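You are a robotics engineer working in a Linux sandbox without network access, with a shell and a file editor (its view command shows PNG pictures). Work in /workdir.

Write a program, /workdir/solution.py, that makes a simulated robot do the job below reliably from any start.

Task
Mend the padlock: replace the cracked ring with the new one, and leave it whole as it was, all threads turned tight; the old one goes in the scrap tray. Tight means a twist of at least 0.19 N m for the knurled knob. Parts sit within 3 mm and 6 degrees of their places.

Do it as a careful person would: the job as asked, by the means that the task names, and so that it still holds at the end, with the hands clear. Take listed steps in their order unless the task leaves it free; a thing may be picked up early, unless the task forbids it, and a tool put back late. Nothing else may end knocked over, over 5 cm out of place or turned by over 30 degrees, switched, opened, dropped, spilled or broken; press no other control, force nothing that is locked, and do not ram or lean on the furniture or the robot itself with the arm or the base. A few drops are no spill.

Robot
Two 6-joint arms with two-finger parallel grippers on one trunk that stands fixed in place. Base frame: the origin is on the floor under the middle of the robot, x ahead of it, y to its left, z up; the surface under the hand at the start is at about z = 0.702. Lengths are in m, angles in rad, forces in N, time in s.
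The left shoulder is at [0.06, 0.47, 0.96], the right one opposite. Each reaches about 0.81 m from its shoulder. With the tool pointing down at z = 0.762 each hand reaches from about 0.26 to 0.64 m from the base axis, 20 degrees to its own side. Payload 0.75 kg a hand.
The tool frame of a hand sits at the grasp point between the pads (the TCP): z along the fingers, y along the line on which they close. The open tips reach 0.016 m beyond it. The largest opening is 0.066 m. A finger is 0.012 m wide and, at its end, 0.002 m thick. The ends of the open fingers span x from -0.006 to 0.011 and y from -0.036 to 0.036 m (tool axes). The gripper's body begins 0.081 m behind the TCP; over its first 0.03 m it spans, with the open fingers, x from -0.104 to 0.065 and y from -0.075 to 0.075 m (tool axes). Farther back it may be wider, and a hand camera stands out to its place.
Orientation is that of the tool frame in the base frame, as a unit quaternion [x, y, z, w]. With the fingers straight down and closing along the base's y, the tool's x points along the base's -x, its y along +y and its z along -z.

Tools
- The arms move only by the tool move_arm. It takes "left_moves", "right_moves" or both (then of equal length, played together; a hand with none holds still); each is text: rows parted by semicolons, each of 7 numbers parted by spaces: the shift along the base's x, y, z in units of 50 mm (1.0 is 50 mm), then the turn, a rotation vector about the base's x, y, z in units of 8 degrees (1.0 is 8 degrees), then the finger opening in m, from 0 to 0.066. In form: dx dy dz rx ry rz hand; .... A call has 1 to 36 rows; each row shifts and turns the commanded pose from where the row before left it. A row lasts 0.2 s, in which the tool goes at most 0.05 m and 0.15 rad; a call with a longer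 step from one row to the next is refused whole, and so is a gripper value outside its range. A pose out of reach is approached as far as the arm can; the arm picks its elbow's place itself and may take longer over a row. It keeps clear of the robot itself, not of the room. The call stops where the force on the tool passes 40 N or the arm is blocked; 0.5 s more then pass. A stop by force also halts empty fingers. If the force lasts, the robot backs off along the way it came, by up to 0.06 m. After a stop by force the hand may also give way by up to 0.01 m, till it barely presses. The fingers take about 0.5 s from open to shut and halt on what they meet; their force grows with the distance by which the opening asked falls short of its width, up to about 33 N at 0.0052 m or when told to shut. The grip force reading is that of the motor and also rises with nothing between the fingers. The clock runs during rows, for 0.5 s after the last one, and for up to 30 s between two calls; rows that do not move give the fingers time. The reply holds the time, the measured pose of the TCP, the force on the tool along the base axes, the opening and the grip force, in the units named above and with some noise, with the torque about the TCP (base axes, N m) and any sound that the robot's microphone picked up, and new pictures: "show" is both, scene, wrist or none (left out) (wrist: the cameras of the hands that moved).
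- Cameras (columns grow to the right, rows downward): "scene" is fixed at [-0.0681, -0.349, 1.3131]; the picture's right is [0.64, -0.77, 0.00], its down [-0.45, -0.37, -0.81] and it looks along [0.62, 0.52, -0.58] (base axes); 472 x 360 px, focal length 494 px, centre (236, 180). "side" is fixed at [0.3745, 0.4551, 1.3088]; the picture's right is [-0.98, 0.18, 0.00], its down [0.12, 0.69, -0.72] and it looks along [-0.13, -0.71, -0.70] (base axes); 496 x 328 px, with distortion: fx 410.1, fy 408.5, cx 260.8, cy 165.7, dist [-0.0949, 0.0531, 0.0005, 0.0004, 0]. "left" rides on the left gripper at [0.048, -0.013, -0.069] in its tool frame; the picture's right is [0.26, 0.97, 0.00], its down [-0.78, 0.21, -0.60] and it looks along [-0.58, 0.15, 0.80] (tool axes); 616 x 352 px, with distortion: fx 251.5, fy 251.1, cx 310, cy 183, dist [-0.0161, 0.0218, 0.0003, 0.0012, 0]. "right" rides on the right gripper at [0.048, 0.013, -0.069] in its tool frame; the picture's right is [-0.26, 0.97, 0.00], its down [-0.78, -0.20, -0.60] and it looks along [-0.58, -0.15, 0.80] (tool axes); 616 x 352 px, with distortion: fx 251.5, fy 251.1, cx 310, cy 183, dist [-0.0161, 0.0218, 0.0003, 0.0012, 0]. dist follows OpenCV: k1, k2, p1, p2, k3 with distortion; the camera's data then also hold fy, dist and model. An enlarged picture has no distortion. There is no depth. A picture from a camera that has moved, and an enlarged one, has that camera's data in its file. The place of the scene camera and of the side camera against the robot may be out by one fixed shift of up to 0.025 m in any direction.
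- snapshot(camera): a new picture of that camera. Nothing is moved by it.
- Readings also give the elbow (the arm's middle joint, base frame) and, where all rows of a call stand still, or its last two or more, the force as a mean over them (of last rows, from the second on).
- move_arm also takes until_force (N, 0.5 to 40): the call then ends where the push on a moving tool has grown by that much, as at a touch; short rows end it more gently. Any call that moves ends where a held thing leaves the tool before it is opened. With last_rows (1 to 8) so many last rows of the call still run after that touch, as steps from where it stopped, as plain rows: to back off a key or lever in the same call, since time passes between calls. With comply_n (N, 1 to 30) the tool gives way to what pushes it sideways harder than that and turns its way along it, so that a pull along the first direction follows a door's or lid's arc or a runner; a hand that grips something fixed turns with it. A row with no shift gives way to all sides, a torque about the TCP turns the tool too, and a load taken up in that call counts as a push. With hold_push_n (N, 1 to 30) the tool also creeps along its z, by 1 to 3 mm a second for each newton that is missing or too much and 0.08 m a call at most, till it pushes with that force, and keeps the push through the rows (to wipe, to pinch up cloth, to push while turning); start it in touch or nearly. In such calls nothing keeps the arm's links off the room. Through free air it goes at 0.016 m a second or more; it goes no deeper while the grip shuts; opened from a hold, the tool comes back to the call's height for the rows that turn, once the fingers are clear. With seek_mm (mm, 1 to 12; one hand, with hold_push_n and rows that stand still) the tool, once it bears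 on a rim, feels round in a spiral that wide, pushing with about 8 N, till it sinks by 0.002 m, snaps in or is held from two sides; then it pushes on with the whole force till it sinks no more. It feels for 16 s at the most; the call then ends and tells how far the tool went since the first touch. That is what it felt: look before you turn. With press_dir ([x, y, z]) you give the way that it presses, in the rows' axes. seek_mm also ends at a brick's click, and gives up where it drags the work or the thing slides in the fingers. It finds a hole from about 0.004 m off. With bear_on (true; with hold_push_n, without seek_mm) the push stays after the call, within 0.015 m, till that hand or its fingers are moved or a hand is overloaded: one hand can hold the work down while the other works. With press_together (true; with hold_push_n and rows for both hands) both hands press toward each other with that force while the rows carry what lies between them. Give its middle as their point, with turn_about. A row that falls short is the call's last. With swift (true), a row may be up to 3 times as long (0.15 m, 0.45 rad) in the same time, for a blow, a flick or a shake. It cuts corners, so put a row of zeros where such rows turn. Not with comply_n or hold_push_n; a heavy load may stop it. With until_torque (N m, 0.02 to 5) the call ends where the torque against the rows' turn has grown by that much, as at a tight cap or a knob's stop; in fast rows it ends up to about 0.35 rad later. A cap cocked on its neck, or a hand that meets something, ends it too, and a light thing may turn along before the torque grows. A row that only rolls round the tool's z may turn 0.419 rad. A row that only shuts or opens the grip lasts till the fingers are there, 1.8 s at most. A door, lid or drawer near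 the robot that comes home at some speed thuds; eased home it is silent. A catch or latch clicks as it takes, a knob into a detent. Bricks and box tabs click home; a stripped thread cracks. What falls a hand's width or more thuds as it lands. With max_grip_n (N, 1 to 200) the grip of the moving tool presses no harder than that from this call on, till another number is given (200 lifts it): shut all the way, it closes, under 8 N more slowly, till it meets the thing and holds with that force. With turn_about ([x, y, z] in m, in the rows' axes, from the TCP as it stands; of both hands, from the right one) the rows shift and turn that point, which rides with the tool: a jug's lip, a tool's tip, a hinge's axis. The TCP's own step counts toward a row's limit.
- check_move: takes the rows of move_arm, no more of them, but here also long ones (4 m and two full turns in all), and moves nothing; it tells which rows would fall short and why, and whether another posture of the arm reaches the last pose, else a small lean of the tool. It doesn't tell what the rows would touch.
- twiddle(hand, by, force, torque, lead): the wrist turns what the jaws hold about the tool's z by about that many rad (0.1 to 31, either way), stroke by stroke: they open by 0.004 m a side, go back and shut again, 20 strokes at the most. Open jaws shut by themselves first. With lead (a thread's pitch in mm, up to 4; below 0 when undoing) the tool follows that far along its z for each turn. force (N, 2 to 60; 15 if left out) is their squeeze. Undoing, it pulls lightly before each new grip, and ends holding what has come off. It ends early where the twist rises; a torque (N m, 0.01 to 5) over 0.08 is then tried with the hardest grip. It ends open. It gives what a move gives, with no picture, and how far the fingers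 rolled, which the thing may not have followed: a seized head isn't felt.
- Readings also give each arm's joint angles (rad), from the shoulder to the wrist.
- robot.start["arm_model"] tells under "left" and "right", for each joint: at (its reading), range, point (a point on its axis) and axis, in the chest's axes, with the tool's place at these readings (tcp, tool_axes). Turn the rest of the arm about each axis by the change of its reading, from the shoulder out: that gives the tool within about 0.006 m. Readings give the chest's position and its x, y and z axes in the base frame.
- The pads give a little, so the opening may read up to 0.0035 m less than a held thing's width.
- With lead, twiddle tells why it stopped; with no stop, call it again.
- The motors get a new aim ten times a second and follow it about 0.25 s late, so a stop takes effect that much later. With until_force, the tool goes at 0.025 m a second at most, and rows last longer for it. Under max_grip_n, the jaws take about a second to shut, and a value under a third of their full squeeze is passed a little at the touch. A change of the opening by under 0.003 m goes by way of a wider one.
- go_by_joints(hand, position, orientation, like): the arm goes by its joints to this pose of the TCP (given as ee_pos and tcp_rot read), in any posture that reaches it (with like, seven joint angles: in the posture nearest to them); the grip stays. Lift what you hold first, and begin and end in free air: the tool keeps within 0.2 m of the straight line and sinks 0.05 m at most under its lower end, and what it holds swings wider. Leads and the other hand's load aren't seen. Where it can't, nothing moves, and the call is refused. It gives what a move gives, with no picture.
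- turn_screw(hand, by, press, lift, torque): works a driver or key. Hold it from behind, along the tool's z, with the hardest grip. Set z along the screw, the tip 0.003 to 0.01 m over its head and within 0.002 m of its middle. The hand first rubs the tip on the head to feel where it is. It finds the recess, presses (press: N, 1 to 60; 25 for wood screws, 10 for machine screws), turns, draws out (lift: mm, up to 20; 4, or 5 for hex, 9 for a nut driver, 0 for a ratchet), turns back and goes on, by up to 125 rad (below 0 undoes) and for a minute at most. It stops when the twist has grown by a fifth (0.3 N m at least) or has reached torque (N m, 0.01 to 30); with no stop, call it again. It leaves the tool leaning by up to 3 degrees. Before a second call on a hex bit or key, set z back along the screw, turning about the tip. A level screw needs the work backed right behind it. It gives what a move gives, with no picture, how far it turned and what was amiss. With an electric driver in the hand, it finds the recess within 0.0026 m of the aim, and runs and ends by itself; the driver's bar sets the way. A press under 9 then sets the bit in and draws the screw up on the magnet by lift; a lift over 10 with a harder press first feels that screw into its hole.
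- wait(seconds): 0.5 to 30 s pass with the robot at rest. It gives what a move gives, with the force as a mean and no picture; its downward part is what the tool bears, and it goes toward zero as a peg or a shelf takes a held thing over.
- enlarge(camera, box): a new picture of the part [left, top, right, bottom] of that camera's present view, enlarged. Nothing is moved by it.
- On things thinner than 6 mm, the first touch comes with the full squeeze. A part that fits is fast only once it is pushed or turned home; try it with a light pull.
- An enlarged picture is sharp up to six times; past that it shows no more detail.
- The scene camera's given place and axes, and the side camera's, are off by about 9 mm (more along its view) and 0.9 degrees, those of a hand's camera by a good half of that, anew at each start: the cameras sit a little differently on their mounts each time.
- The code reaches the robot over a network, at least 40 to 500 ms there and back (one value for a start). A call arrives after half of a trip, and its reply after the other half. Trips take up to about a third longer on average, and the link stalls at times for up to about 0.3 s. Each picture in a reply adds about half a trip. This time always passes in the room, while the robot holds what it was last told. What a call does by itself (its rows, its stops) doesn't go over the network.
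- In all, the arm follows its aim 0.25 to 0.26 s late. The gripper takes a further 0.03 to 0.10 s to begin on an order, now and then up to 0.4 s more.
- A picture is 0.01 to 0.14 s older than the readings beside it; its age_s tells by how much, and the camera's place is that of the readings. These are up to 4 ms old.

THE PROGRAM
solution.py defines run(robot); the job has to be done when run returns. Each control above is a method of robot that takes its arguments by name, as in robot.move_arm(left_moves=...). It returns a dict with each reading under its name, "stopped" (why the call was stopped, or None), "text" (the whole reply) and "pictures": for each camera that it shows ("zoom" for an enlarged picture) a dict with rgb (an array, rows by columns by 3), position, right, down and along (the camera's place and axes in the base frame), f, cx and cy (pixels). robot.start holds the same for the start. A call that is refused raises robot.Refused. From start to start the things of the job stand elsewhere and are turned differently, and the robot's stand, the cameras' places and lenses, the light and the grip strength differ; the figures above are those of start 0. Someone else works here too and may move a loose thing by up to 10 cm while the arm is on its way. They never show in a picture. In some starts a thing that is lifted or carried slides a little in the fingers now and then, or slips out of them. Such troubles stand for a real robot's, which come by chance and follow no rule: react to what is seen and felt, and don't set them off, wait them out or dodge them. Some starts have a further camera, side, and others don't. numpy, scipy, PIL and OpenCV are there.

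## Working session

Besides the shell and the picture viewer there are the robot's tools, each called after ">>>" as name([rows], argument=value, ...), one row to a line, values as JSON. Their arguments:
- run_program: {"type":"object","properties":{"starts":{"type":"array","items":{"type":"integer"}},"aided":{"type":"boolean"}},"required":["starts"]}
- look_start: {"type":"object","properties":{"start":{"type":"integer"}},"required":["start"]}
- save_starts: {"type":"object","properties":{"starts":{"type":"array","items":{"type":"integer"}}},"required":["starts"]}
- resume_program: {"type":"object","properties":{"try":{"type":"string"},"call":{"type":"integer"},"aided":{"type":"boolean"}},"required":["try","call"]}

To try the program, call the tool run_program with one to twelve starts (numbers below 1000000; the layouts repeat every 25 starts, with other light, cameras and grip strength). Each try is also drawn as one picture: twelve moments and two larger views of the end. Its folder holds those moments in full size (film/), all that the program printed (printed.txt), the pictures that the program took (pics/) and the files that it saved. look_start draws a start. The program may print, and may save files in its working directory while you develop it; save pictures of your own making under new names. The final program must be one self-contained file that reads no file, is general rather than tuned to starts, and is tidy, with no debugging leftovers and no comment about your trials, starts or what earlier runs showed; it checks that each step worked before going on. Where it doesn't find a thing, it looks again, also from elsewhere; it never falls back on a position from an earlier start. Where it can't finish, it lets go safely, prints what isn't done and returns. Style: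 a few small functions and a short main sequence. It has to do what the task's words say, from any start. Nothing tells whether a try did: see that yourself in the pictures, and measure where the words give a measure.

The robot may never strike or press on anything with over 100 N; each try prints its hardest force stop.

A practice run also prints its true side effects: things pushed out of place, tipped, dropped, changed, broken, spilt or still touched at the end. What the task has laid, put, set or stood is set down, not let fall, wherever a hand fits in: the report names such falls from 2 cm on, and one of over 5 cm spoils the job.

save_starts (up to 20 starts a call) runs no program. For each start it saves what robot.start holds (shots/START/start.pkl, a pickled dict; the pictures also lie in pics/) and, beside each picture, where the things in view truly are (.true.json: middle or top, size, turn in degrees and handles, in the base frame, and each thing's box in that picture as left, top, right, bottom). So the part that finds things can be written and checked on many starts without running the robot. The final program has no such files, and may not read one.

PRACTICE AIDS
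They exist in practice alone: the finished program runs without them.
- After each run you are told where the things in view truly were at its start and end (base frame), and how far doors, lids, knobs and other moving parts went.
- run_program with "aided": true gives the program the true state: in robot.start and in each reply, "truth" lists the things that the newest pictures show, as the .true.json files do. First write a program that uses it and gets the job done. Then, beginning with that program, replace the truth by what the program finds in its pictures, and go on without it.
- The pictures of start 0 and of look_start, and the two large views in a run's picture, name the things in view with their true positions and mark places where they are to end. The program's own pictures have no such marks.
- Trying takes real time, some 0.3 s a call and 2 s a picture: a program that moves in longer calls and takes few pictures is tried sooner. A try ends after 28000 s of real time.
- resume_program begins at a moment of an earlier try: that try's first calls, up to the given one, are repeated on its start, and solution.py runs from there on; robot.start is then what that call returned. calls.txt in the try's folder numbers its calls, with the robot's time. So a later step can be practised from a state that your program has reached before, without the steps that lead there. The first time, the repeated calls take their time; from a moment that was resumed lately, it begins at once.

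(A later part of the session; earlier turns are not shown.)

```bash
cd /workdir && cat dev/p3_arm.py dev/p4_bench.py
```

```text
# ---------------------------------------------------------------- the arm

DOWN = pose(turn=[0, np.pi, 0])
JOINTS = [0, 1, 3, 4, 5, 6]
FRICTION = np.array([5, 13, 10, 3, 3, 6]) * 0.001       # how far each joint trails its aim, rad
REACH = 0.6057                                          # shoulder to wrist
FIRST_DOUBT = spread(*[.008] * 3, *[.05] * 3, .02, .02, .01, .003, .003, .1, *[.006] * 3, *[.01] * 3)
HAND = 0.2                                              # wrist to TCP


def hand(tips, yaw=0.0, tilt=0.0):
    """Pose of a tool that points down with its fingertips at a place and its camera looking along yaw."""
    return pose(tips, [0, 0, yaw]) @ pose(turn=[0, -tilt, 0]) @ DOWN @ pose([-3 * MM, 0, -16 * MM])


def fingers(opening, shapes=FINGERS + KNUCKLES):
    return [(shape, pose([0, opening / 2 * (-1) ** k, 0])) for k, shape in enumerate(shapes)]


class Arm:
    """One arm. From its own pictures it learns 18 errors: of its joints, of the board's pose, of its camera's mount."""

    def __init__(self, robot, name):
        self.robot, self.name = robot, name
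        model, chest = robot.start['arm_model'][name], np.array(robot.start['chest position'])
        self.zero, self.limits = np.array(model['at'])[JOINTS], np.array(model['range'])[JOINTS].T
        self.pivots = np.array(model['point'])[JOINTS] + chest
        self.axes = np.array([np.array(model['axis'][j]) / norm(model['axis'][j]) for j in JOINTS])
        self.home = pose(model['tcp'] + chest, Rotation.from_matrix(np.transpose(model['tool_axes'])).as_rotvec())
        self.lens = Picture(robot.start['pictures'][name])
        self.take(robot.start)
        self.rough_board, self.rough_mount = np.eye(4), inv(self.forward(self.read)[0]) @ self.lens.pose
        self.aim, self.grip, self.sag = None, OPEN, np.array([0, -.02, -.012, 0, 0, 0])
        self.errors, self.doubt, self.looked = np.zeros(18), FIRST_DOUBT, self.read

    @property
    def q(self):
        return self.read + self.errors[:6]

    @property
    def board(self):
        """The board's pose in the base frame."""
        return self.rough_board @ pose(self.errors[6:9], self.errors[9:12])

    @property
    def mount(self):
        return self.rough_mount @ pose(self.errors[12:15], self.errors[15:])

    @property
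    def tool(self):
        return self.tool_at(self.q)

    @property
    def shoulder(self):
        return carry(inv(self.board), self.pivots[1])

    def tool_at(self, q):
        return inv(self.board) @ self.forward(q)[0]

    def forward(self, q):
        """Tool pose in the base frame at joint angles q, and the Jacobian there."""
        T, axes, pivots = np.eye(4), [], []
        for axis, pivot, angle in zip(self.axes, self.pivots, q - self.zero):
            axes.append(T[:3, :3] @ axis)
            pivots.append(carry(T, pivot))
            turn = pose(turn=axis * angle)
            turn[:3, 3] = pivot - turn[:3, :3] @ pivot
            T = T @ turn
        T = T @ self.home
        return T, np.hstack([np.cross(axes, T[:3, 3] - pivots), axes]).T

    def stretch(self, tools):
        """Line from the shoulder to the wrist at each tool pose, and how far it goes beyond the arm's reach."""
        wrist = tools[..., :3, 3] - HAND * tools[..., :3, 2] - self.shoulder
        least_bend = np.maximum(0.175 - wrist[..., 2] / REACH, 0.065)
        return wrist, norm(wrist, axis=-1) - REACH * np.cos(least_bend)

    def inverse(self, T):
        """Joint angles that put the tool at T, leaning it a little at the end of the reach; or None."""
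        for _ in range(3):
            wrist, over = self.stretch(T)
            T = moved(T, np.r_[0, 0, 0, np.cross(T[:3, 2], wrist) / REACH * np.clip(over, 0, 5 * MM) / HAND])
        q = np.array([self.zero[0], .5, 1.3, 0, 1.3, 0])
        for _ in range(30):
            now, jacobian = self.forward(q)
            miss = gap(now, self.board @ T)
            if abs(miss).max() < 2e-5:
                return q if (q == np.clip(q, *self.limits * .99)).all() else None
            step = np.linalg.solve(jacobian.T @ jacobian + 1e-6 * np.eye(6), jacobian.T @ miss)
            q = q + step * min(1, 0.5 / abs(step[:5]).max())
            q[2], q[5] = max(q[2], 0.25), (q[5] + np.pi) % (2 * np.pi) - np.pi
        return None

    def effort(self, tools):
        """How awkward each of the tool poses is; infinite where it is out of reach."""
        (wrist, over), tilt = self.stretch(tools), np.pi - lean(tools)
        roll = np.arctan2((tools[..., :3, 1] * wrist).sum(axis=-1), -(tools[..., :3, 0] * wrist).sum(axis=-1))
        return np.where((over < 0) & (tilt < 50 * DEG) & (abs(roll) < 2.75),
                        tilt + 0.01 * roll ** 2 + 0.15 * ramp(over, -0.02, 0), np.inf)

    def take(self, reply):
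        """Take in the readings of a reply; the tool's place refines the joint angles, which come rounded."""
        self.reply, self.opening = reply, reply[self.name + '_opening']
        q = np.array(reply[self.name + '_joint angles'])[JOINTS]
        T, jacobian = self.forward(q)
        miss = reply[self.name + '_ee_pos'] - T[:3, 3]
        self.read = q + jacobian[:3].T @ np.linalg.solve(jacobian[:3] @ jacobian[:3].T + 0.005 * np.eye(3), miss)

    def jump(self, T):
        """Go to T through free air by an absolute command, after which the joints' aim is known."""
        self.aim = self.inverse(T) - self.errors[:6] + self.sag
        T = self.forward(self.aim)[0]
        self.take(self.robot.go_by_joints(hand=self.name, position=T[:3, 3].tolist(),
                                          orientation=Rotation.from_matrix(T[:3, :3]).as_quat().tolist(),
                                          like=np.insert(self.aim, 2, 0).tolist()))

    def send(self, aims, **options):
        """Command a series of joint aims, one row each."""
        for first in range(0, len(aims), 36):
            chunk = [self.aim] + list(aims[first:first + 36])
            poses = [self.forward(q)[0] for q in chunk]
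            rows = [np.r_[gap(a, b) / ([.05] * 3 + [8 * DEG] * 3), self.grip] for a, b in zip(poses, poses[1:])]
            text = '; '.join(' '.join('%.5f' % v for v in row) for row in rows)
            self.take(self.robot.move_arm(**{self.name + '_moves': text}, **options))
            self.aim = chunk[-1]
            if self.reply['stopped']:
                self.aim = self.read + self.sag
                raise Trouble(self.reply['stopped'])

    def follow(self, path, free=True):
        """Go along a series of joint angles, leading each joint by its sag and friction. Free moves teach the sag."""
        before, strain, aims = self.q, self.aim - self.read - self.sag, []
        for q, step in zip(path, np.diff([before, *path], axis=0)):
            slides = abs(step) * len(path) > 0.002
            strain = np.where(slides, np.sign(step) * FRICTION, np.clip(strain, -FRICTION, FRICTION) * 0.8)
            aims.append(q - self.errors[:6] + self.sag + strain)
        self.send(aims)
        if free:
            lag = self.aim - self.read - self.sag
            slid = slides & (abs(self.q - before) > 0.003)
            self.sag = self.sag + [.3, .6, .6, .1, .1, .2] * (lag - np.where(slid, strain, np.clip(lag, -FRICTION, FRICTION)))
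        NOTE('follow', miss=gap(self.tool, self.tool_at(path[-1])), err=path[-1] - self.q, sag=self.sag)  #dev

    def glide(self, T, speed=0.05, free=True):
        """Take the tool straight to T."""
        start = self.tool
        way = gap(start, T)
        count = int(max(norm(way[:3]) / (0.2 * speed), norm(way[3:]) / 0.1)) + 2
        path = [self.inverse(moved(start, way * (k + 1) / count)) for k in range(count)]
        if any(q is None for q in path):
            raise Trouble('a pose is out of reach')
        self.follow(path, free)

    def trim(self, T):
        """Take out a small sideways miss with the wrist, whose joints stick least."""
        miss = gap(self.board @ self.tool, self.board @ T)
        step = np.linalg.solve(self.forward(self.q)[1][[0, 1, 5], 3:], miss[[0, 1, 5]]).clip(-.04, .04)
        aim = self.read[3:] + self.sag[3:] + step + np.sign(step) * FRICTION[3:]
        aim = np.where((aim - self.aim[3:]) * np.sign(step) < abs(step) / 2, self.aim[3:] + step / 2, aim)
        aim = np.r_[self.aim[:3], np.where(abs(step) > [.0015, .0015, .015], aim, self.aim[3:])]
        self.send([(self.aim + aim) / 2, aim])

    def settle(self, T, within=1.2 * MM):
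        """Take the tool straight to T and go on correcting till it is that near, seen from above."""
        for _ in range(8):
            miss = gap(self.tool, T)
            NOTE('settle', miss=miss)  #dev
            if abs(miss[2]) > 1.3 * MM or norm(miss * [1, 1, 0, .06, .06, .06]) > 5 * MM:
                self.glide(T)
            elif norm(miss * [1, 1, 0, 0, 0, .02]) > within:
                self.trim(T)
            else:
                return
        if norm(gap(self.tool, T)[:3]) > 4 * MM:
            raise Trouble('something is in the way of the hand')

    def lower(self, T):
        """Feel down to T in short steps, stopping at what is in the way; gives the height that is left."""
        for height in np.arange(-1.5 * MM, self.tool[2, 3] - T[2, 3] - MM, 4.5 * MM)[::-1]:
            self.glide(raised(T, height), free=False)
            if self.tool[2, 3] - T[2, 3] > height + 3.5 * MM:
                break
        NOTE('lowered', miss=gap(self.tool, T))  #dev
        return self.tool[2, 3] - T[2, 3]

    def roll(self, turn, **options):
        """Open or shut the fingers as grip says, then roll the wrist."""
        self.send(np.linspace(self.aim, self.aim + [0, 0, 0, 0, 0, turn], int(abs(turn) / 0.41) + 2), **options)

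        self.grip = opening
        self.send([self.aim])

    def picture(self, at=None, zoom=1.0):
        """A picture from the hand, enlarged round the point at."""
        size = self.lens.size
        self.lens.pose = self.tool @ self.mount
        middle = size / 2 if at is None else self.lens.project(at)
        corner = np.clip(middle - size / zoom / 2, 0, size - size / zoom)
        box = [int(v) for v in np.r_[corner, corner + size / zoom]]
        pic = Picture(self.robot.enlarge(camera=self.name, box=box)['pictures']['zoom'])
        pic.read, pic.opening = self.read, self.opening
        return self.posed(pic)

    def posed(self, pic, bodies=()):
        """The picture with its camera's pose and the fingers in its view as they are now believed to have been."""
        tool = self.tool_at(pic.read + self.errors[:6])
        margin = MM + 1.5 * np.sqrt(self.doubt[12, 12])
        pic.pose, pic.bodies = tool @ self.mount, [(s, tool @ at, margin) for s, at in fingers(pic.opening)] + list(bodies)
        return pic

    def learn(self, pic, pieces, eye, reach, scatter=0.0):
        """Correct the errors by a thing's edges, tried from scattered guesses; eye() is the camera's pose against it."""
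        errors, effect = self.errors, []
        pic.pose = eye()
        for self.errors in errors + 1e-5 * np.eye(18):
            effect.append(gap(np.eye(4), pic.pose @ inv(eye())) / 1e-5)
        self.errors, effect = errors, np.transpose(effect)
        doubt = effect @ self.doubt @ effect.T + spread(*[0.1 * MM] * 3, *[0.001] * 3)
        shifts = {0, -scatter, scatter}
        fits = [fit(pic, pieces, np.eye(4), doubt, reach, np.r_[x, y, 0, 0, 0, 0]) for x in shifts for y in shifts]
        step, left, share = max(fits, key=lambda found: found[2])
        NOTE('learn', step=step, share=share)  #dev
        if share > 0.7:
            gain = self.doubt @ effect.T @ inv(doubt)
            self.errors, self.doubt = errors + gain @ step, self.doubt - gain @ (doubt - left) @ gain.T
        return share > 0.7

    def sight_board(self, pic, bodies, reach=8, scatter=0.0):
        travel = min(abs(pic.read - self.looked).max(), 1)
        self.doubt = self.doubt + spread(.002, .003, .003, .004, .004, .004, *[0] * 12) * (0.1 + travel)
        self.looked = pic.read
        return self.learn(self.posed(pic, bodies), [(BOARD if reach > 10 else BOARD_TOP, np.eye(4))],
                          lambda: self.tool_at(pic.read + self.errors[:6]) @ self.mount, reach, scatter)

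    def sight_fingers(self, pic, reach=4, scatter=0.0):
        pic.bodies = []
        return self.learn(pic, fingers(pic.opening, FINGERS), lambda: self.mount, reach, scatter)


# ---------------------------------------------------------------- the bench: what lies where

HOVER = 0.038
ABOUT = np.arange(-180, 180, 15) * DEG
FLAT = spread(.005, .005, .0004, .005, .005, .1)
ASKEW = spread(.005, .005, .005, .2, .2, .2)
GRIPPED = spread(.003, .001, .003, .02, .1, .03)


class Thing:
    """A loose thing. Its seat is its pose on the padlock; held is its pose in the tool frame while it is gripped."""

    def __init__(self, name, shape, seat=(0, 0, 0), pinch=(0, 0, 0), turns=ABOUT):
        self.name, self.shape, self.held, self.lost = name, shape, None, False
        self.seat = self.pose = pose(np.array(seat) * MM)
        self.grasp = DOWN @ pose(np.array(pinch) * -MM)
        self.grasps = np.array([spun(turn) @ pitched(pitch) @ self.grasp @ pose([0, 0, -4 * MM * abs(np.sin(2 * pitch))])
                                for turn in turns for pitch in np.arange(-180, 180, 10) * DEG])


@functools.lru_cache(8)
def hand_points(opening):
    """Points all over the fingers, the camera and the gripper's body, in the tool frame."""
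    points = [carry(at, np.linspace(shape.points[:, None], shape.points, 7).reshape(-1, 3)) for shape, at in fingers(opening)]
    body, camera = np.mgrid[-104:66:13, -75:76:15, -81:-80], np.mgrid[36:73:12, -36:37:12, -55:-54]
    return np.unique(np.vstack(points + [grid.reshape(3, -1).T * MM for grid in (body, camera)]).round(4), axis=0)


class Bench:
    """What is known of the things on the table, kept up to date by looking from the working arm."""

    def __init__(self, robot):
        self.robot, self.arms, self.frame = robot, [Arm(robot, name) for name in ('left', 'right')], np.eye(4)
        self.arm = None
        self.knob, self.plate, self.old, self.new, self.tray = self.things = [
            Thing('knob', KNOB, (0, 0, 80), (0.8, 0, 9)), Thing('end plate', PLATE, (19, 0, 65), (3.5, 0, 14), (0, np.pi)),
            Thing('cracked ring', RING, (0, 0, 54), (3.5, 0, 13.5)), Thing('new ring', RING, (0, 0, 54), (3.5, 0, 13)),
            Thing('scrap tray', TRAY)]
        self.new.lost = self.tray.lost = True

    @property
    def load(self):
        return [thing for thing in self.things if thing.held is not None]

    def bodies(self, *without):
        """Shape, pose and margin of everything on the table but the given things."""
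        for thing in self.load:
            thing.pose = self.arm.tool @ thing.held
        loose = [(shape, t.pose, MM * (4 if t is self.tray else 1)) for t in self.things if not t.lost and t not in without
                 for shape in (TRAY_WALLS if t is self.tray else [t.shape])]
        return loose + [(shape, self.frame, 0.5 * MM) for shape in FRAME if FRAME not in without]

    def clearance(self, tool, points, *without):
        """Room between points on the tool and all but the given things; more is asked for far from the fingertips."""
        placed = carry(tool, points)
        low = placed[:, 2] < max(0.115, placed[:, 2].min() + MM)
        return (distance(placed[low], self.bodies(*without) + GROUND) - 7 * MM * ramp(points[low, 2], .01, -.04)).min()

    def fits(self, tool, thing, gape):
        """Whether the hand has room at a pose, opened that much wider than the thing, and the arm can take it there."""
        points = hand_points(thing.shape.size[1] + gape)
        return self.clearance(tool, points, thing) > 1.5 * MM and self.arm.inverse(tool) is not None

    def rest(self, thing, T):
        """The pose T, laid flat or on its side, whichever is nearer, and let down on what is under it."""
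        axis, tilt = np.cross([0, 0, 1], T[:3, 2]), lean(T)
        T = moved(T, np.r_[0, 0, .02, axis / (norm(axis) + 1e-9) * (round(tilt / (90 * DEG)) * 90 * DEG - tilt)])
        bodies, sole = self.bodies(thing) + GROUND, thing.shape.points @ T[:3, :3].T * [0.8, 0.8, 1]
        for _ in range(30):
            T = raised(T, -max(distance(T[:3, 3] + sole, bodies).min(), 0))
        return T

    def travel(self, T):
        """Go to T by the joints, rising as far as the things on the way need."""
        arm, goal = self.arm, self.arm.inverse(T)
        if goal is None:
            raise Trouble('a pose is out of reach')
        points = np.vstack([hand_points(max(arm.opening, arm.grip))] + [carry(t.held, t.shape.points) for t in self.load])
        way, up, lifts = np.linspace(arm.q, goal, 25), np.array([0, -.012, 0, 0, .012, 0]), np.zeros(25)
        for k, q in enumerate(way):
            while lifts[k] < 40 and self.clearance(arm.tool_at(q + lifts[k] * up), points, *self.load) < 8 * MM:
                lifts[k] += 1
        lifts = np.max([np.r_[lifts[1:], 0], lifts, np.r_[0, lifts[:-1]]], axis=0)
        lifts = np.minimum(np.maximum.accumulate(lifts), np.maximum.accumulate(lifts[::-1])[::-1])
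        way = np.vstack([arm.q, way + lifts[:, None] * up, goal])
        steps = np.array([gap(arm.tool_at(a), arm.tool_at(b)) for a, b in zip(way, way[1:])])
        rows = np.r_[0, np.cumsum(np.maximum(norm(steps[:, :3], axis=1) / .022, norm(steps[:, 3:], axis=1) / .11) + 1e-6)]
        at = np.r_[np.arange(rows[-1] - .75, 0, -1)[::-1], max(rows[-1] - .25, 0), rows[-1]]
        arm.follow(np.transpose([np.interp(at, rows, joint) for joint in way.T]))

    def face(self, point, away):
        """Turn the hand's camera on a point, the fingers open and that far away."""
        tools = np.array([pose(point, [0, 0, yaw]) @ pitched(-tilt) @ DOWN @ pose([0.3 * away - .02, 0, -away])
                          for yaw in ABOUT for tilt in np.arange(0, 50, 5) * DEG])
        effort, self.arm.grip = self.arm.effort(tools), 0 if self.load else OPEN
        for tool in tools[np.argsort(effort)[:np.isfinite(effort).sum()]]:
            sight = np.linspace(point, carry(tool, self.arm.mount[:3, 3]), 30)[8:]
            if self.clearance(tool, hand_points(OPEN)) > 0.01 and distance(sight, self.bodies(*self.things)).min() > .015:
                return self.travel(tool)
        raise Trouble('a place is out of sight')

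    def look(self):
        """A whole picture from the hand, with the arm's errors and the pose of the padlock's frame corrected by it."""
        pic = self.arm.picture()
        if self.arm.sight_board(pic, self.bodies()):
            self.arm.posed(pic, self.bodies(FRAME))
            step, _, share = fit(pic, [(s, np.eye(4)) for s in FRAME], self.frame, spread(.001, .001, *[1e-5] * 3, .02), 4)
            if share > 0.6:
                self.frame = self.frame @ pose(step[:3], step[3:])
            NOTE('frame', T=self.frame, share=share)  #dev
        return pic

    def inspect(self, thing, doubt=None):
        """Correct a thing's pose by a close look. It counts as lost if it is not about where it was believed to be."""
        pic = self.look()
        if thing is not self.knob:
            zoom = np.clip(0.85 * norm(gap(pic.pose, thing.pose)[:3]) / thing.shape.size[0], 1, 2.5)
            pic = self.arm.picture(thing.pose[:3, 3], zoom)
        self.arm.posed(pic, self.bodies(thing))
        if thing.held is not None:
            tries = [(thing.pose, self.arm.tool, GRIPPED)]
        elif doubt is None:
            tries = [(self.rest(thing, thing.pose), np.eye(4), FLAT), (thing.pose, np.eye(4), ASKEW)]
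        else:
            tries = [(thing.pose, np.eye(4), doubt)]
        share, T = locate(pic, thing.shape, tries)
        NOTE('inspect', thing=thing.name, step=gap(thing.pose, T), share=share, T=T)  #dev
        thing.lost = share < 0.6
        if thing.lost:
            raise Trouble('the %s is not where it should be' % thing.name)
        lettered = read_letters(pic, T) if thing is self.new else None
        thing.pose, thing.read = T if lettered is None else lettered, lettered is not None
        if thing.held is not None:
            thing.held = inv(self.arm.tool) @ thing.pose
            NOTE('held', step=gap(inv(thing.grasp), thing.held))  #dev

    def visit(self, thing):
        self.face(thing.pose[:3, 3], 0.05 + thing.shape.size[0])
        self.inspect(thing)

    def find(self, thing):
        """Look for a lost thing round where it was last seen."""
        if thing.lost and thing.held is None:
            thing.pose = self.rest(thing, thing.pose)
            try:
                return self.visit(thing)
            except Trouble:
                pass
            centre, pics = thing.pose[:3, 3] * [1, 1, 0], []
            for shift in [0, 0, 0], [-.08, 0, 0], [.08, 0, 0], [0, .12, 0], [0, -.12, 0]:
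                self.face(centre + shift, 0.2)
                pics.append(self.arm.posed(self.look(), self.bodies()))
                if self.pick_out(thing, pics):
                    return self.visit(thing)
            raise Trouble('the %s is not to be found' % thing.name)

    def pick_out(self, thing, pics):
        score, T = match(pics, thing.shape, [0, 0, thing.shape.size[2] / 2], .3, [0] if thing.shape is RING else ABOUT / 2)
        NOTE('match', thing=thing.name, score=score, T=T)  #dev
        if score > 0.45:
            thing.pose, thing.lost = T, False
        return not thing.lost

    def park(self, arm):
        arm.jump(inv(arm.board) @ hand([.33, .42 * np.sign(arm.pivots[0][1]), 1.03]))

    def survey(self):
        pics = [Picture(data) for name, data in self.robot.start['pictures'].items() if name in ('scene', 'side')]
        for arm in self.arms:
            arm.lens.read, arm.lens.opening = arm.read, arm.opening
            pics.append(arm.posed(arm.lens))
        _, board = match(pics, BOARD, [.45, 0, .712], .35, np.arange(-90, 90, 6) * DEG)
        arm, other = sorted(self.arms, key=lambda arm: norm(arm.pivots[1] - board[:3, 3]))
        self.arm, arm.rough_board = arm, board
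        self.park(other)
        side = np.sign(arm.shoulder[1])
        arm.jump(hand([-.1, .01 * side, .2], -15 * DEG * side))
        pics = [arm.picture()]
        arm.sight_fingers(pics[0], 16, 6 * MM)
        doubt = arm.doubt
        arm.sight_board(pics[0], [], 25, 25 * MM)
        for yaw in (70 * DEG * side, -100 * DEG * side):
            self.travel(hand([-.03, .02 * side - .04 * np.sin(yaw) * (yaw * side < 0), .15], yaw))
            pics.append(arm.picture())
        self.pick_out(self.tray, [arm.posed(pic, self.bodies()) for pic in pics])
        for reach in (16, 8):
            arm.doubt = doubt
            seen = [arm.sight_board(pic, self.bodies(), reach) for pic in pics]
        for thing in self.tray, self.new:
            self.pick_out(thing, [arm.posed(pic, self.bodies(thing)) for pic in pics])
            self.find(thing)
```

```bash
cd /workdir && cat dev/p5_job.py dev/devtail.py; cat dev/ed.py; cat dev/mock.py; ls dev runs
```

```text
# ---------------------------------------------------------------- handling

GAPE = 14 * MM          # how much wider than a thing the fingers come down round it
RELEASE = 6 * MM        # and how much wider they open to let it go


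def easiest(bench, thing, tools, cost, gape):
    """The first pose of the cheapest row of tool poses at all of which the hand fits, or None."""
    cost = cost + 0.02 * norm(tools[:, 0] - bench.arm.tool, axis=(1, 2))
    for row in tools[np.argsort(cost)[:min(np.isfinite(cost).sum(), 500)]]:
        if all(bench.fits(tool, thing, gape) for tool in row):
            return row[0]
    return None


def choose_grasp(bench, thing, to_seat):
    """Tool pose in which to take a thing; if it is to go on the padlock, one that also suits its seat, if there is one."""
    for places in ([thing.pose, raised(thing.seat, 2 * MM)], [thing.pose])[not to_seat:]:
        tools = np.array(places) @ thing.grasps[:, None]
        cost = bench.arm.effort(tools).sum(axis=1) - 1.5 * lean(thing.grasps)
        for gape in (GAPE, RELEASE):
            tool = easiest(bench, thing, tools, cost, gape)
            if tool is not None:
                bench.arm.grip = thing.shape.size[1] + gape
                return tool
    raise Trouble('the %s cannot be reached' % thing.name)


def approach(bench, thing, choose):
    """Hover over the tool pose that choose gives and look at the thing, till that pose stays as it is."""
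    for looks in range(4):
        tool = choose()
        if looks and norm(gap(bench.arm.tool, raised(tool, HOVER)) * [1, 1, .2, .03, .03, .03]) < 0.012:
            return tool
        bench.travel(raised(tool, HOVER))
        bench.inspect(thing)
    raise Trouble('the %s is not seen clearly' % thing.name)


def take_hold(bench, thing):
    """Note the thing as held, if the shut fingers stand as far apart as it is wide."""
    if abs(bench.arm.opening - thing.shape.size[1]) > 4.5 * MM:
        raise Trouble('the fingers missed the %s' % thing.name)
    thing.held = inv(bench.arm.tool) @ thing.pose
    thing.held[1, 3] = 0


def pick(bench, thing, to_seat=False):
    """Take a thing and lift it clear, unless it is in the hand already."""
    arm = bench.arm
    if thing.held is not None:
        return
    tool = approach(bench, thing, lambda: choose_grasp(bench, thing, to_seat))
    NOTE('pick', T=thing.pose, tool=tool)  #dev
    arm.settle(raised(tool, thing.shape.size[2]), 2 * MM)
    arm.settle(tool)
    arm.set_grip(0)
    take_hold(bench, thing)
    arm.glide(raised(arm.tool, HOVER), 0.03)
    bench.inspect(thing)


def let_go(bench, thing):
    """Open the fingers, draw back, and see where the thing has come to lie."""
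    arm = bench.arm
    thing.pose, thing.held = arm.tool @ thing.held, None
    arm.set_grip(arm.opening + RELEASE)
    arm.glide(raised(arm.tool, HOVER))
    bench.inspect(thing)


def stances(thing):
    """Poses in which the hand can stand the held thing on the origin."""
    poses = np.array([spun(yaw) @ pitched(tilt) @ DOWN @ thing.held for yaw in ABOUT for tilt in np.arange(-45, 50, 5) * DEG])
    poses[:, :3, 3] = np.outer((poses[:, 2, :3] @ thing.shape.points.T).min(axis=1), [0, 0, -1])
    return poses


def choose_place(bench, thing, places, cost, gape):
    """Tool pose that brings the held thing, as upright as may be, to the best of the given poses."""
    tools = places @ inv(thing.held)
    tool = easiest(bench, thing, tools.reshape(-1, 1, 4, 4), (cost + bench.arm.effort(tools) + 5 * lean(places)).ravel(), gape)
    if tool is None:
        raise Trouble('there is no room to set the %s down' % thing.name)
    return tool


def set_down(bench, thing, tool):
    NOTE('set down', T=tool @ thing.held, tool=tool)  #dev
    bench.arm.settle(raised(tool, 22 * MM), 2 * MM)
    bench.arm.glide(raised(tool, 8 * MM))
    if bench.arm.lower(raised(tool, -MM)) > 8 * MM:
        raise Trouble('something is under the %s' % thing.name)
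    let_go(bench, thing)


def lay_by(bench, thing):
    """Set the held thing down on a free part of the board."""
    cell, grid = 5 * MM, square(0.2, 5 * MM)
    room = np.minimum(distance(grid + [0, 0, cell], bench.bodies(thing) + [(TRAY, bench.tray.pose), GROUND[0]]),
                      (BOARD.size / 2 - abs(grid))[..., :2].min(axis=-1) + cell) - thing.shape.size[1] / 2
    spots = grid[::2, ::2][room[::2, ::2] > 8 * MM]
    places = np.array([pose(spot) for spot in spots])[:, None] @ stances(thing)
    ends = [places[..., :2, 3] + places[..., :2, 0] * side * np.diff(thing.shape.size[:2]) / 2 for side in (1, -1)]
    room = np.min([room[tuple(np.moveaxis(np.rint(end / cell).astype(int) + len(grid) // 2, -1, 0))] for end in ends], axis=0)
    cost = np.where(room > 8 * MM, 0.5 * ramp(room, 0.025, 0) + norm(spots, axis=1)[:, None], np.inf)
    tool = choose_place(bench, thing, places, cost, GAPE + RELEASE)
    bench.travel(raised(tool, HOVER))
    set_down(bench, thing, tool)


def slip_on(bench, thing, seat, slack):
    """Lower the held thing over the spindle till it is within the slack of its seat."""
    arm, clear = bench.arm, STUD_TOP + thing.shape.size[2] / 2 - seat[2, 3] + 4 * MM
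    bench.travel(raised(seat, clear + 12 * MM) @ inv(thing.held))
    for attempt in range(7):
        bench.inspect(thing)
        nudge = 1.2 * MM * (attempt > 1) * np.array([np.cos(2.5 * attempt), np.sin(2.5 * attempt), 0])
        tool = pose(nudge) @ bench.frame @ seat @ inv(thing.held)
        arm.settle(raised(tool, clear), 0.6 * MM)
        if arm.lower(tool) < slack:
            return
        bench.look(); scene(bench)  #dev
        arm.glide(raised(tool, clear + 6 * MM), free=False)
    raise Trouble('the %s does not go over the spindle' % thing.name)


def recover(bench):
    """After a trouble: see whether the hand still holds its load, and draw back."""
    arm = bench.arm
    for thing in bench.load:
        if abs(arm.opening - thing.shape.size[1]) > 4.5 * MM:
            thing.pose, thing.held, thing.lost = arm.tool @ thing.held, None, True
    if not bench.load:
        arm.set_grip(min(arm.opening + RELEASE, OPEN))
    arm.glide(raised(arm.tool, 0.05), free=False)
    arm.jump(arm.tool)


# ---------------------------------------------------------------- the thread

STROKE = 5.2                        # rad that the wrist rolls at a go
RISE = 1.25 * MM * STROKE / (2 * np.pi)
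THREAD = 8 * MM                     # how far the knob runs on the spindle
UPRIGHT = spread(*[.002] * 3, *[1e-4] * 3)


def on_knob(bench, at, roll):
    """Tool pose that grips the upright knob at a place, the wrist rolled that far."""
    outward = at - bench.arm.shoulder
    return pose(at, [0, 0, np.arctan2(outward[1], outward[0]) + roll]) @ bench.knob.grasp


def reach_for_knob(bench, roll):
    arm, knob = bench.arm, bench.knob
    arm.grip = KNOB.size[1] + GAPE
    bench.travel(raised(on_knob(bench, knob.pose[:3, 3], roll), 0.028))
    bench.inspect(knob, UPRIGHT)
    arm.settle(raised(on_knob(bench, knob.pose[:3, 3], roll), 0.02), 2 * MM)


def stroke(bench, way, **options):
    """Grip the knob afresh and roll it by one stroke: off for way 1, on for way -1."""
    arm, knob, back = bench.arm, bench.knob, -way * STROKE / 2
    if arm.grip == 0:
        arm.grip = KNOB.size[1] + GAPE
        arm.roll(arm.inverse(on_knob(bench, knob.pose[:3, 3], back))[5] - arm.q[5])
        bench.inspect(knob, UPRIGHT)
    arm.settle(on_knob(bench, knob.pose[:3, 3], back))
    arm.grip = 0
    arm.roll(way * STROKE, **options)
    knob.pose = raised(knob.pose, way * RISE)


def comes_off(bench):
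    """Pull lightly on the gripped knob. It is off if it rises and the end plate is seen to stay; else let it back."""
    arm, start, aim = bench.arm, bench.arm.tool, bench.arm.aim
    for pull in (5 * MM, 8 * MM):
        arm.glide(raised(start, pull), free=False)
        NOTE('pull', step=gap(start, arm.tool))  #dev
        if arm.tool[2, 3] - start[2, 3] > 3.5 * MM:
            pic = arm.posed(arm.picture(), [(KNOB, arm.tool @ inv(bench.knob.grasp), 3 * MM)])
            pieces = [(PLATE, bench.plate.seat)] + [(shape, np.eye(4)) for shape in FRAME[:2]]
            stays, follows = [fit(pic, pieces, T @ bench.frame, spread(*[.0007] * 2, *[1e-5] * 3, .01), 3)[2]
                              for T in (np.eye(4), arm.tool @ inv(start))]
            NOTE('pulled', stays=stays, follows=follows)  #dev
            if stays > follows:
                return True
            break
    arm.send(np.linspace(arm.aim, aim, 3))
    return False


# ---------------------------------------------------------------- the steps; each is repeated till it sees its work done

def unscrew(bench, knob):
    arm = bench.arm
    reach_for_knob(bench, -STROKE / 2)
    for _ in range(12):
        stroke(bench, 1)
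        hold = inv(arm.tool) @ knob.pose
        if knob.pose[2, 3] - knob.seat[2, 3] > THREAD - 1.5 * RISE and comes_off(bench):
            knob.pose = arm.tool @ hold
            take_hold(bench, knob)
            arm.glide(raised(arm.tool, 0.012))
            return True
    raise Trouble('the knob does not come off')


def set_aside(bench, thing):
    bench.find(thing)
    if thing.held is None and distance(carry(thing.pose, thing.shape.points), bench.bodies(*bench.things)).min() > 0.01:
        return True
    pick(bench, thing)
    lay_by(bench, thing)


def scrap(bench, ring):
    def in_tray():
        return choose_place(bench, ring, pose(carry(tray.pose, [0, 0, -6 * MM])) @ stances(ring), 0, RELEASE)

    tray = bench.tray
    bench.find(ring)
    bench.find(tray)
    if ring.held is None and distance(ring.pose[:3, 3], [(TRAY, tray.pose)]) < 0:
        return True
    pick(bench, ring)
    scene(bench)  #dev
    set_down(bench, ring, approach(bench, tray, in_tray))


def fit_on(bench, thing):
    bench.find(thing)
    miss = gap(thing.pose, bench.frame @ thing.seat)
    NOTE('seated', miss=miss)  #dev
    if thing.held is None and norm(miss[:3]) < 2.5 * MM and norm(miss[3:]) < 4 * DEG:
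        return True
    pick(bench, thing, to_seat=True)
    tool = thing.seat @ inv(thing.held)
    if thing.lost or np.isinf(bench.arm.effort(tool)) or not bench.fits(raised(tool, 3 * MM), thing, RELEASE):
        return lay_by(bench, thing)
    slip_on(bench, thing, thing.seat, 3 * MM)
    let_go(bench, thing)


def start_thread(bench, knob):
    arm = bench.arm
    bench.find(knob)
    pick(bench, knob)
    if knob.lost or lean(knob.held) < 176 * DEG or abs(knob.held[0, 3] - MM) > 2.5 * MM:
        return lay_by(bench, knob)
    seat = on_knob(bench, knob.seat[:3, 3] + [0, 0, THREAD], STROKE / 2) @ inv(knob.grasp)
    knob.held = pose(knob.held[:3, 3]) @ DOWN
    slip_on(bench, knob, seat, 3 * MM)
    scene(bench)  #dev
    arm.roll(-STROKE)
    knob.pose = arm.tool @ knob.held
    NOTE('started', T=knob.pose); scene(bench)  #dev
    if not comes_off(bench):
        knob.held = None
        return True


def tighten(bench, knob):
    arm = bench.arm
    for _ in range(10):
        try:
            stroke(bench, -1, until_torque=0.12, max_grip_n=12)
        except Trouble as trouble:
            print(trouble)
            break
    scene(bench)  #dev
    arm.set_grip(KNOB.size[1] + GAPE)
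    arm.glide(raised(arm.tool, 0.03), free=False)
    arm.jump(arm.tool)
    reach_for_knob(bench, 0.5)
    arm.settle(on_knob(bench, knob.pose[:3, 3], 0.5))
    arm.grip = 0
    arm.send([arm.aim] * 4, max_grip_n=200)
    for _ in range(14):
        aim = arm.aim - [0, 0, 0, 0, 0, .03]
        arm.send([aim] * 3)
        NOTE('twist', lag=arm.aim - arm.read, q=arm.read[5], torque=arm.reply[arm.name + '_wrist_torque'])
        if abs(arm.reply[arm.name + '_wrist_torque'][2]) > 0.4:
            break
    scene(bench)
    arm.set_grip(KNOB.size[1] + GAPE)
    arm.glide(raised(arm.tool, 0.05), free=False)
    return True


def scene(b,p=(0,0,.07),cam='scene',z=6):  #dev
    pic=Picture(b.robot.start['pictures'][cam]);u=pic.project(carry(b.arm.board,p));W,H=pic.size  #dev
    b.robot.enlarge(camera=cam,box=[int(u[0]-W/2/z),int(u[1]-H/2/z),int(u[0]+W/2/z),int(u[1]+H/2/z)])  #dev


def persist(bench, step, thing):
    """Repeat a step till it finds its work done."""
    for _ in range(6):
        NOTE('STEP', step=step.__name__, thing=thing.name); SAVE(bench, step, thing)  #dev
        try:
            if step(bench, thing):
                return
        except Trouble as trouble:
            print('%s; trying again' % trouble)
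            NOTE('TROUBLE', why=str(trouble))  #dev
            recover(bench)
    raise Trouble('no success with the %s' % thing.name)


def run(robot):
    bench = Bench(robot)
    if RESTORE(bench): bench.survey = lambda: 0  #dev
    bench.survey()
    for step, thing in ((unscrew, bench.knob), (set_aside, bench.knob), (set_aside, bench.plate), (scrap, bench.old),
                        (fit_on, bench.new), (fit_on, bench.plate), (start_thread, bench.knob), (tighten, bench.knob)):
        if SKIP(step, thing): continue  #dev
        persist(bench, step, thing)

_run=run
def run(robot):
    try: _run(Rec(robot))
    except Exception: traceback.print_exc()
    finally: pickle.dump(_LOG,open('log.pkl','wb'))
import glob
def F(n): return glob.glob('/workdir/dev/p%d_*.py'%n)[0]
def sub(n,a,b):
    s=open(F(n)).read();assert s.count(a)==1,(n,a,s.count(a));open(F(n),'w').write(s.replace(a,b))
def between(n,a,b,new):
    s=open(F(n)).read();assert s.count(a)==1,(n,a,s.count(a));i=s.index(a);j=s.index(b,i+1) if b else len(s);open(F(n),'w').write(s[:i]+new+s[j:])
# kinematic mock: tests the planners on all layouts
exec(open('/workdir/dev/off.py').read())
import time
class M:
    Refused=RuntimeError
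    def __init__(s,st): s.start=pickle.load(open(f'/workdir/shots/{st}/start.pkl','rb'))
def send(a,aims,**o):
    B.rows+=len(aims)+4
    for q in aims:
        T=a.tool_at(q-a.sag);pts=hand_points(round(max(a.grip,a.opening),3))
        c=B.clearance(T,pts[pts[:,2]<-.004])
        if c<-.003: B.warn.add('hit %.0f'%(c*1000))
    if 'until_torque' in o and B.knob.pose[2,3]<.081: raise Trouble('seat')
    a.aim=aims[-1];a.read=a.aim-a.sag;a.opening=a.grip;a.reply={a.name+'_wrist_torque':[0,0,1]}
    if a.grip==0: a.opening=min(B.things,key=lambda t:norm(t.pose[:3,3]-a.tool[:3,3])-(t.held is not None)).shape.size[1]
def jump(a,T): a.aim=a.inverse(T)+a.sag;a.read=a.aim-a.sag
Arm.send=send;Arm.jump=jump;FRICTION=FRICTION*0
def inspect(b,t,doubt=None):
    b.bodies();b.rows+=2
    if t.held is None and doubt is None and t is not b.tray and not (t is b.new and norm(t.pose[:3,3]-b.ring0)<.001): t.pose=b.rest(t,t.pose)
    t.read=True
Bench.inspect=inspect;Bench.look=lambda b:None;scene=lambda *a,**k:None
def comes_off(b): return b.knob.held is None and b.knob.pose[2,3]>.088
def setup(st,rng=None):
    global B
    tr=shot_truth(st);B=b=Bench(M(st));b.rows=0;b.warn=set();c=np.array(tr['mending board']['centre']);c[2]=.712
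    for a in b.arms:a.rough_board=pose(c)
    b.arm=min(b.arms,key=lambda a:norm(a.shoulder));b.arm.jump(hand([-.03,0,.15]))
    for t,n in((b.new,'new ring'),(b.tray,'scrap tray')):
        p=tr[n]['centre']-c;d=np.where(abs(p[:2])-[.085,.17]==(abs(p[:2])-[.085,.17]).max(),np.sign(p[:2]),0)
        t.pose=pose(p,np.cross([0,0,1],[*d,0])*tr[n]['tilt']*DEG)@spun((tr[n]['yaw']+90*(t is b.new))*DEG);t.lost=False
    b.ring0=b.new.pose[:3,3].copy()
    return b
if __name__=='__main__':
  for st in [int(a) for a in sys.argv[1:]] or range(25):
    b=setup(st);NOTES.clear();t=time.time();out=''
    try:
        for step, thing in ((unscrew, b.knob), (set_aside, b.knob), (set_aside, b.plate), (scrap, b.old),(fit_on, b.new), (fit_on, b.plate), (start_thread, b.knob)): persist(b,step,thing)
    except Trouble as e: out='FAIL %s'%e
    s=' '.join('%s(%d,%d)%s'%(n[0],k['T'][0,3]*1000,k['T'][1,3]*1000,'/%d'%(180.5-lean(k['tool'])/DEG) if lean(k['tool'])<3.1 else '') for n,k in NOTES if n in('pick','set down'))
    print(st,b.arm.name[0],'%.1fs sim %ds'%(time.time()-t,b.rows*.2),s,out,b.warn or '')
dev:
T4.pkl
T4b.pkl
ba.py
c1.py
c2.py
c3.py
cal6.pkl
devhead.py
devtail.py
ed.py
exp2.py
exp3.py
exp4.py
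exp5.py
exp_base.py
jlog.py
log.py
mock.py
off.py
old_core.py
p1_shapes.py
p2_vision.py
p3_arm.py
p4_bench.py
p5_job.py
resume.txt
rp.py
show.py
util.py
v7
x1.py
x2.py
x3.py

runs:
003_start0
004_start2
005_start7
006_start0
006_start1
006_start11
006_start14
006_start18
006_start19
006_start20
006_start21
006_start23
006_start4
006_start6
006_start8
007_start3
007_start7
008_start2
008_start20
008_start3
008_start7
009_start2
010_start2
010_start20
010_start3
010_start7
011_start20
012_start20
013_start20
014_start20
015_start20
```

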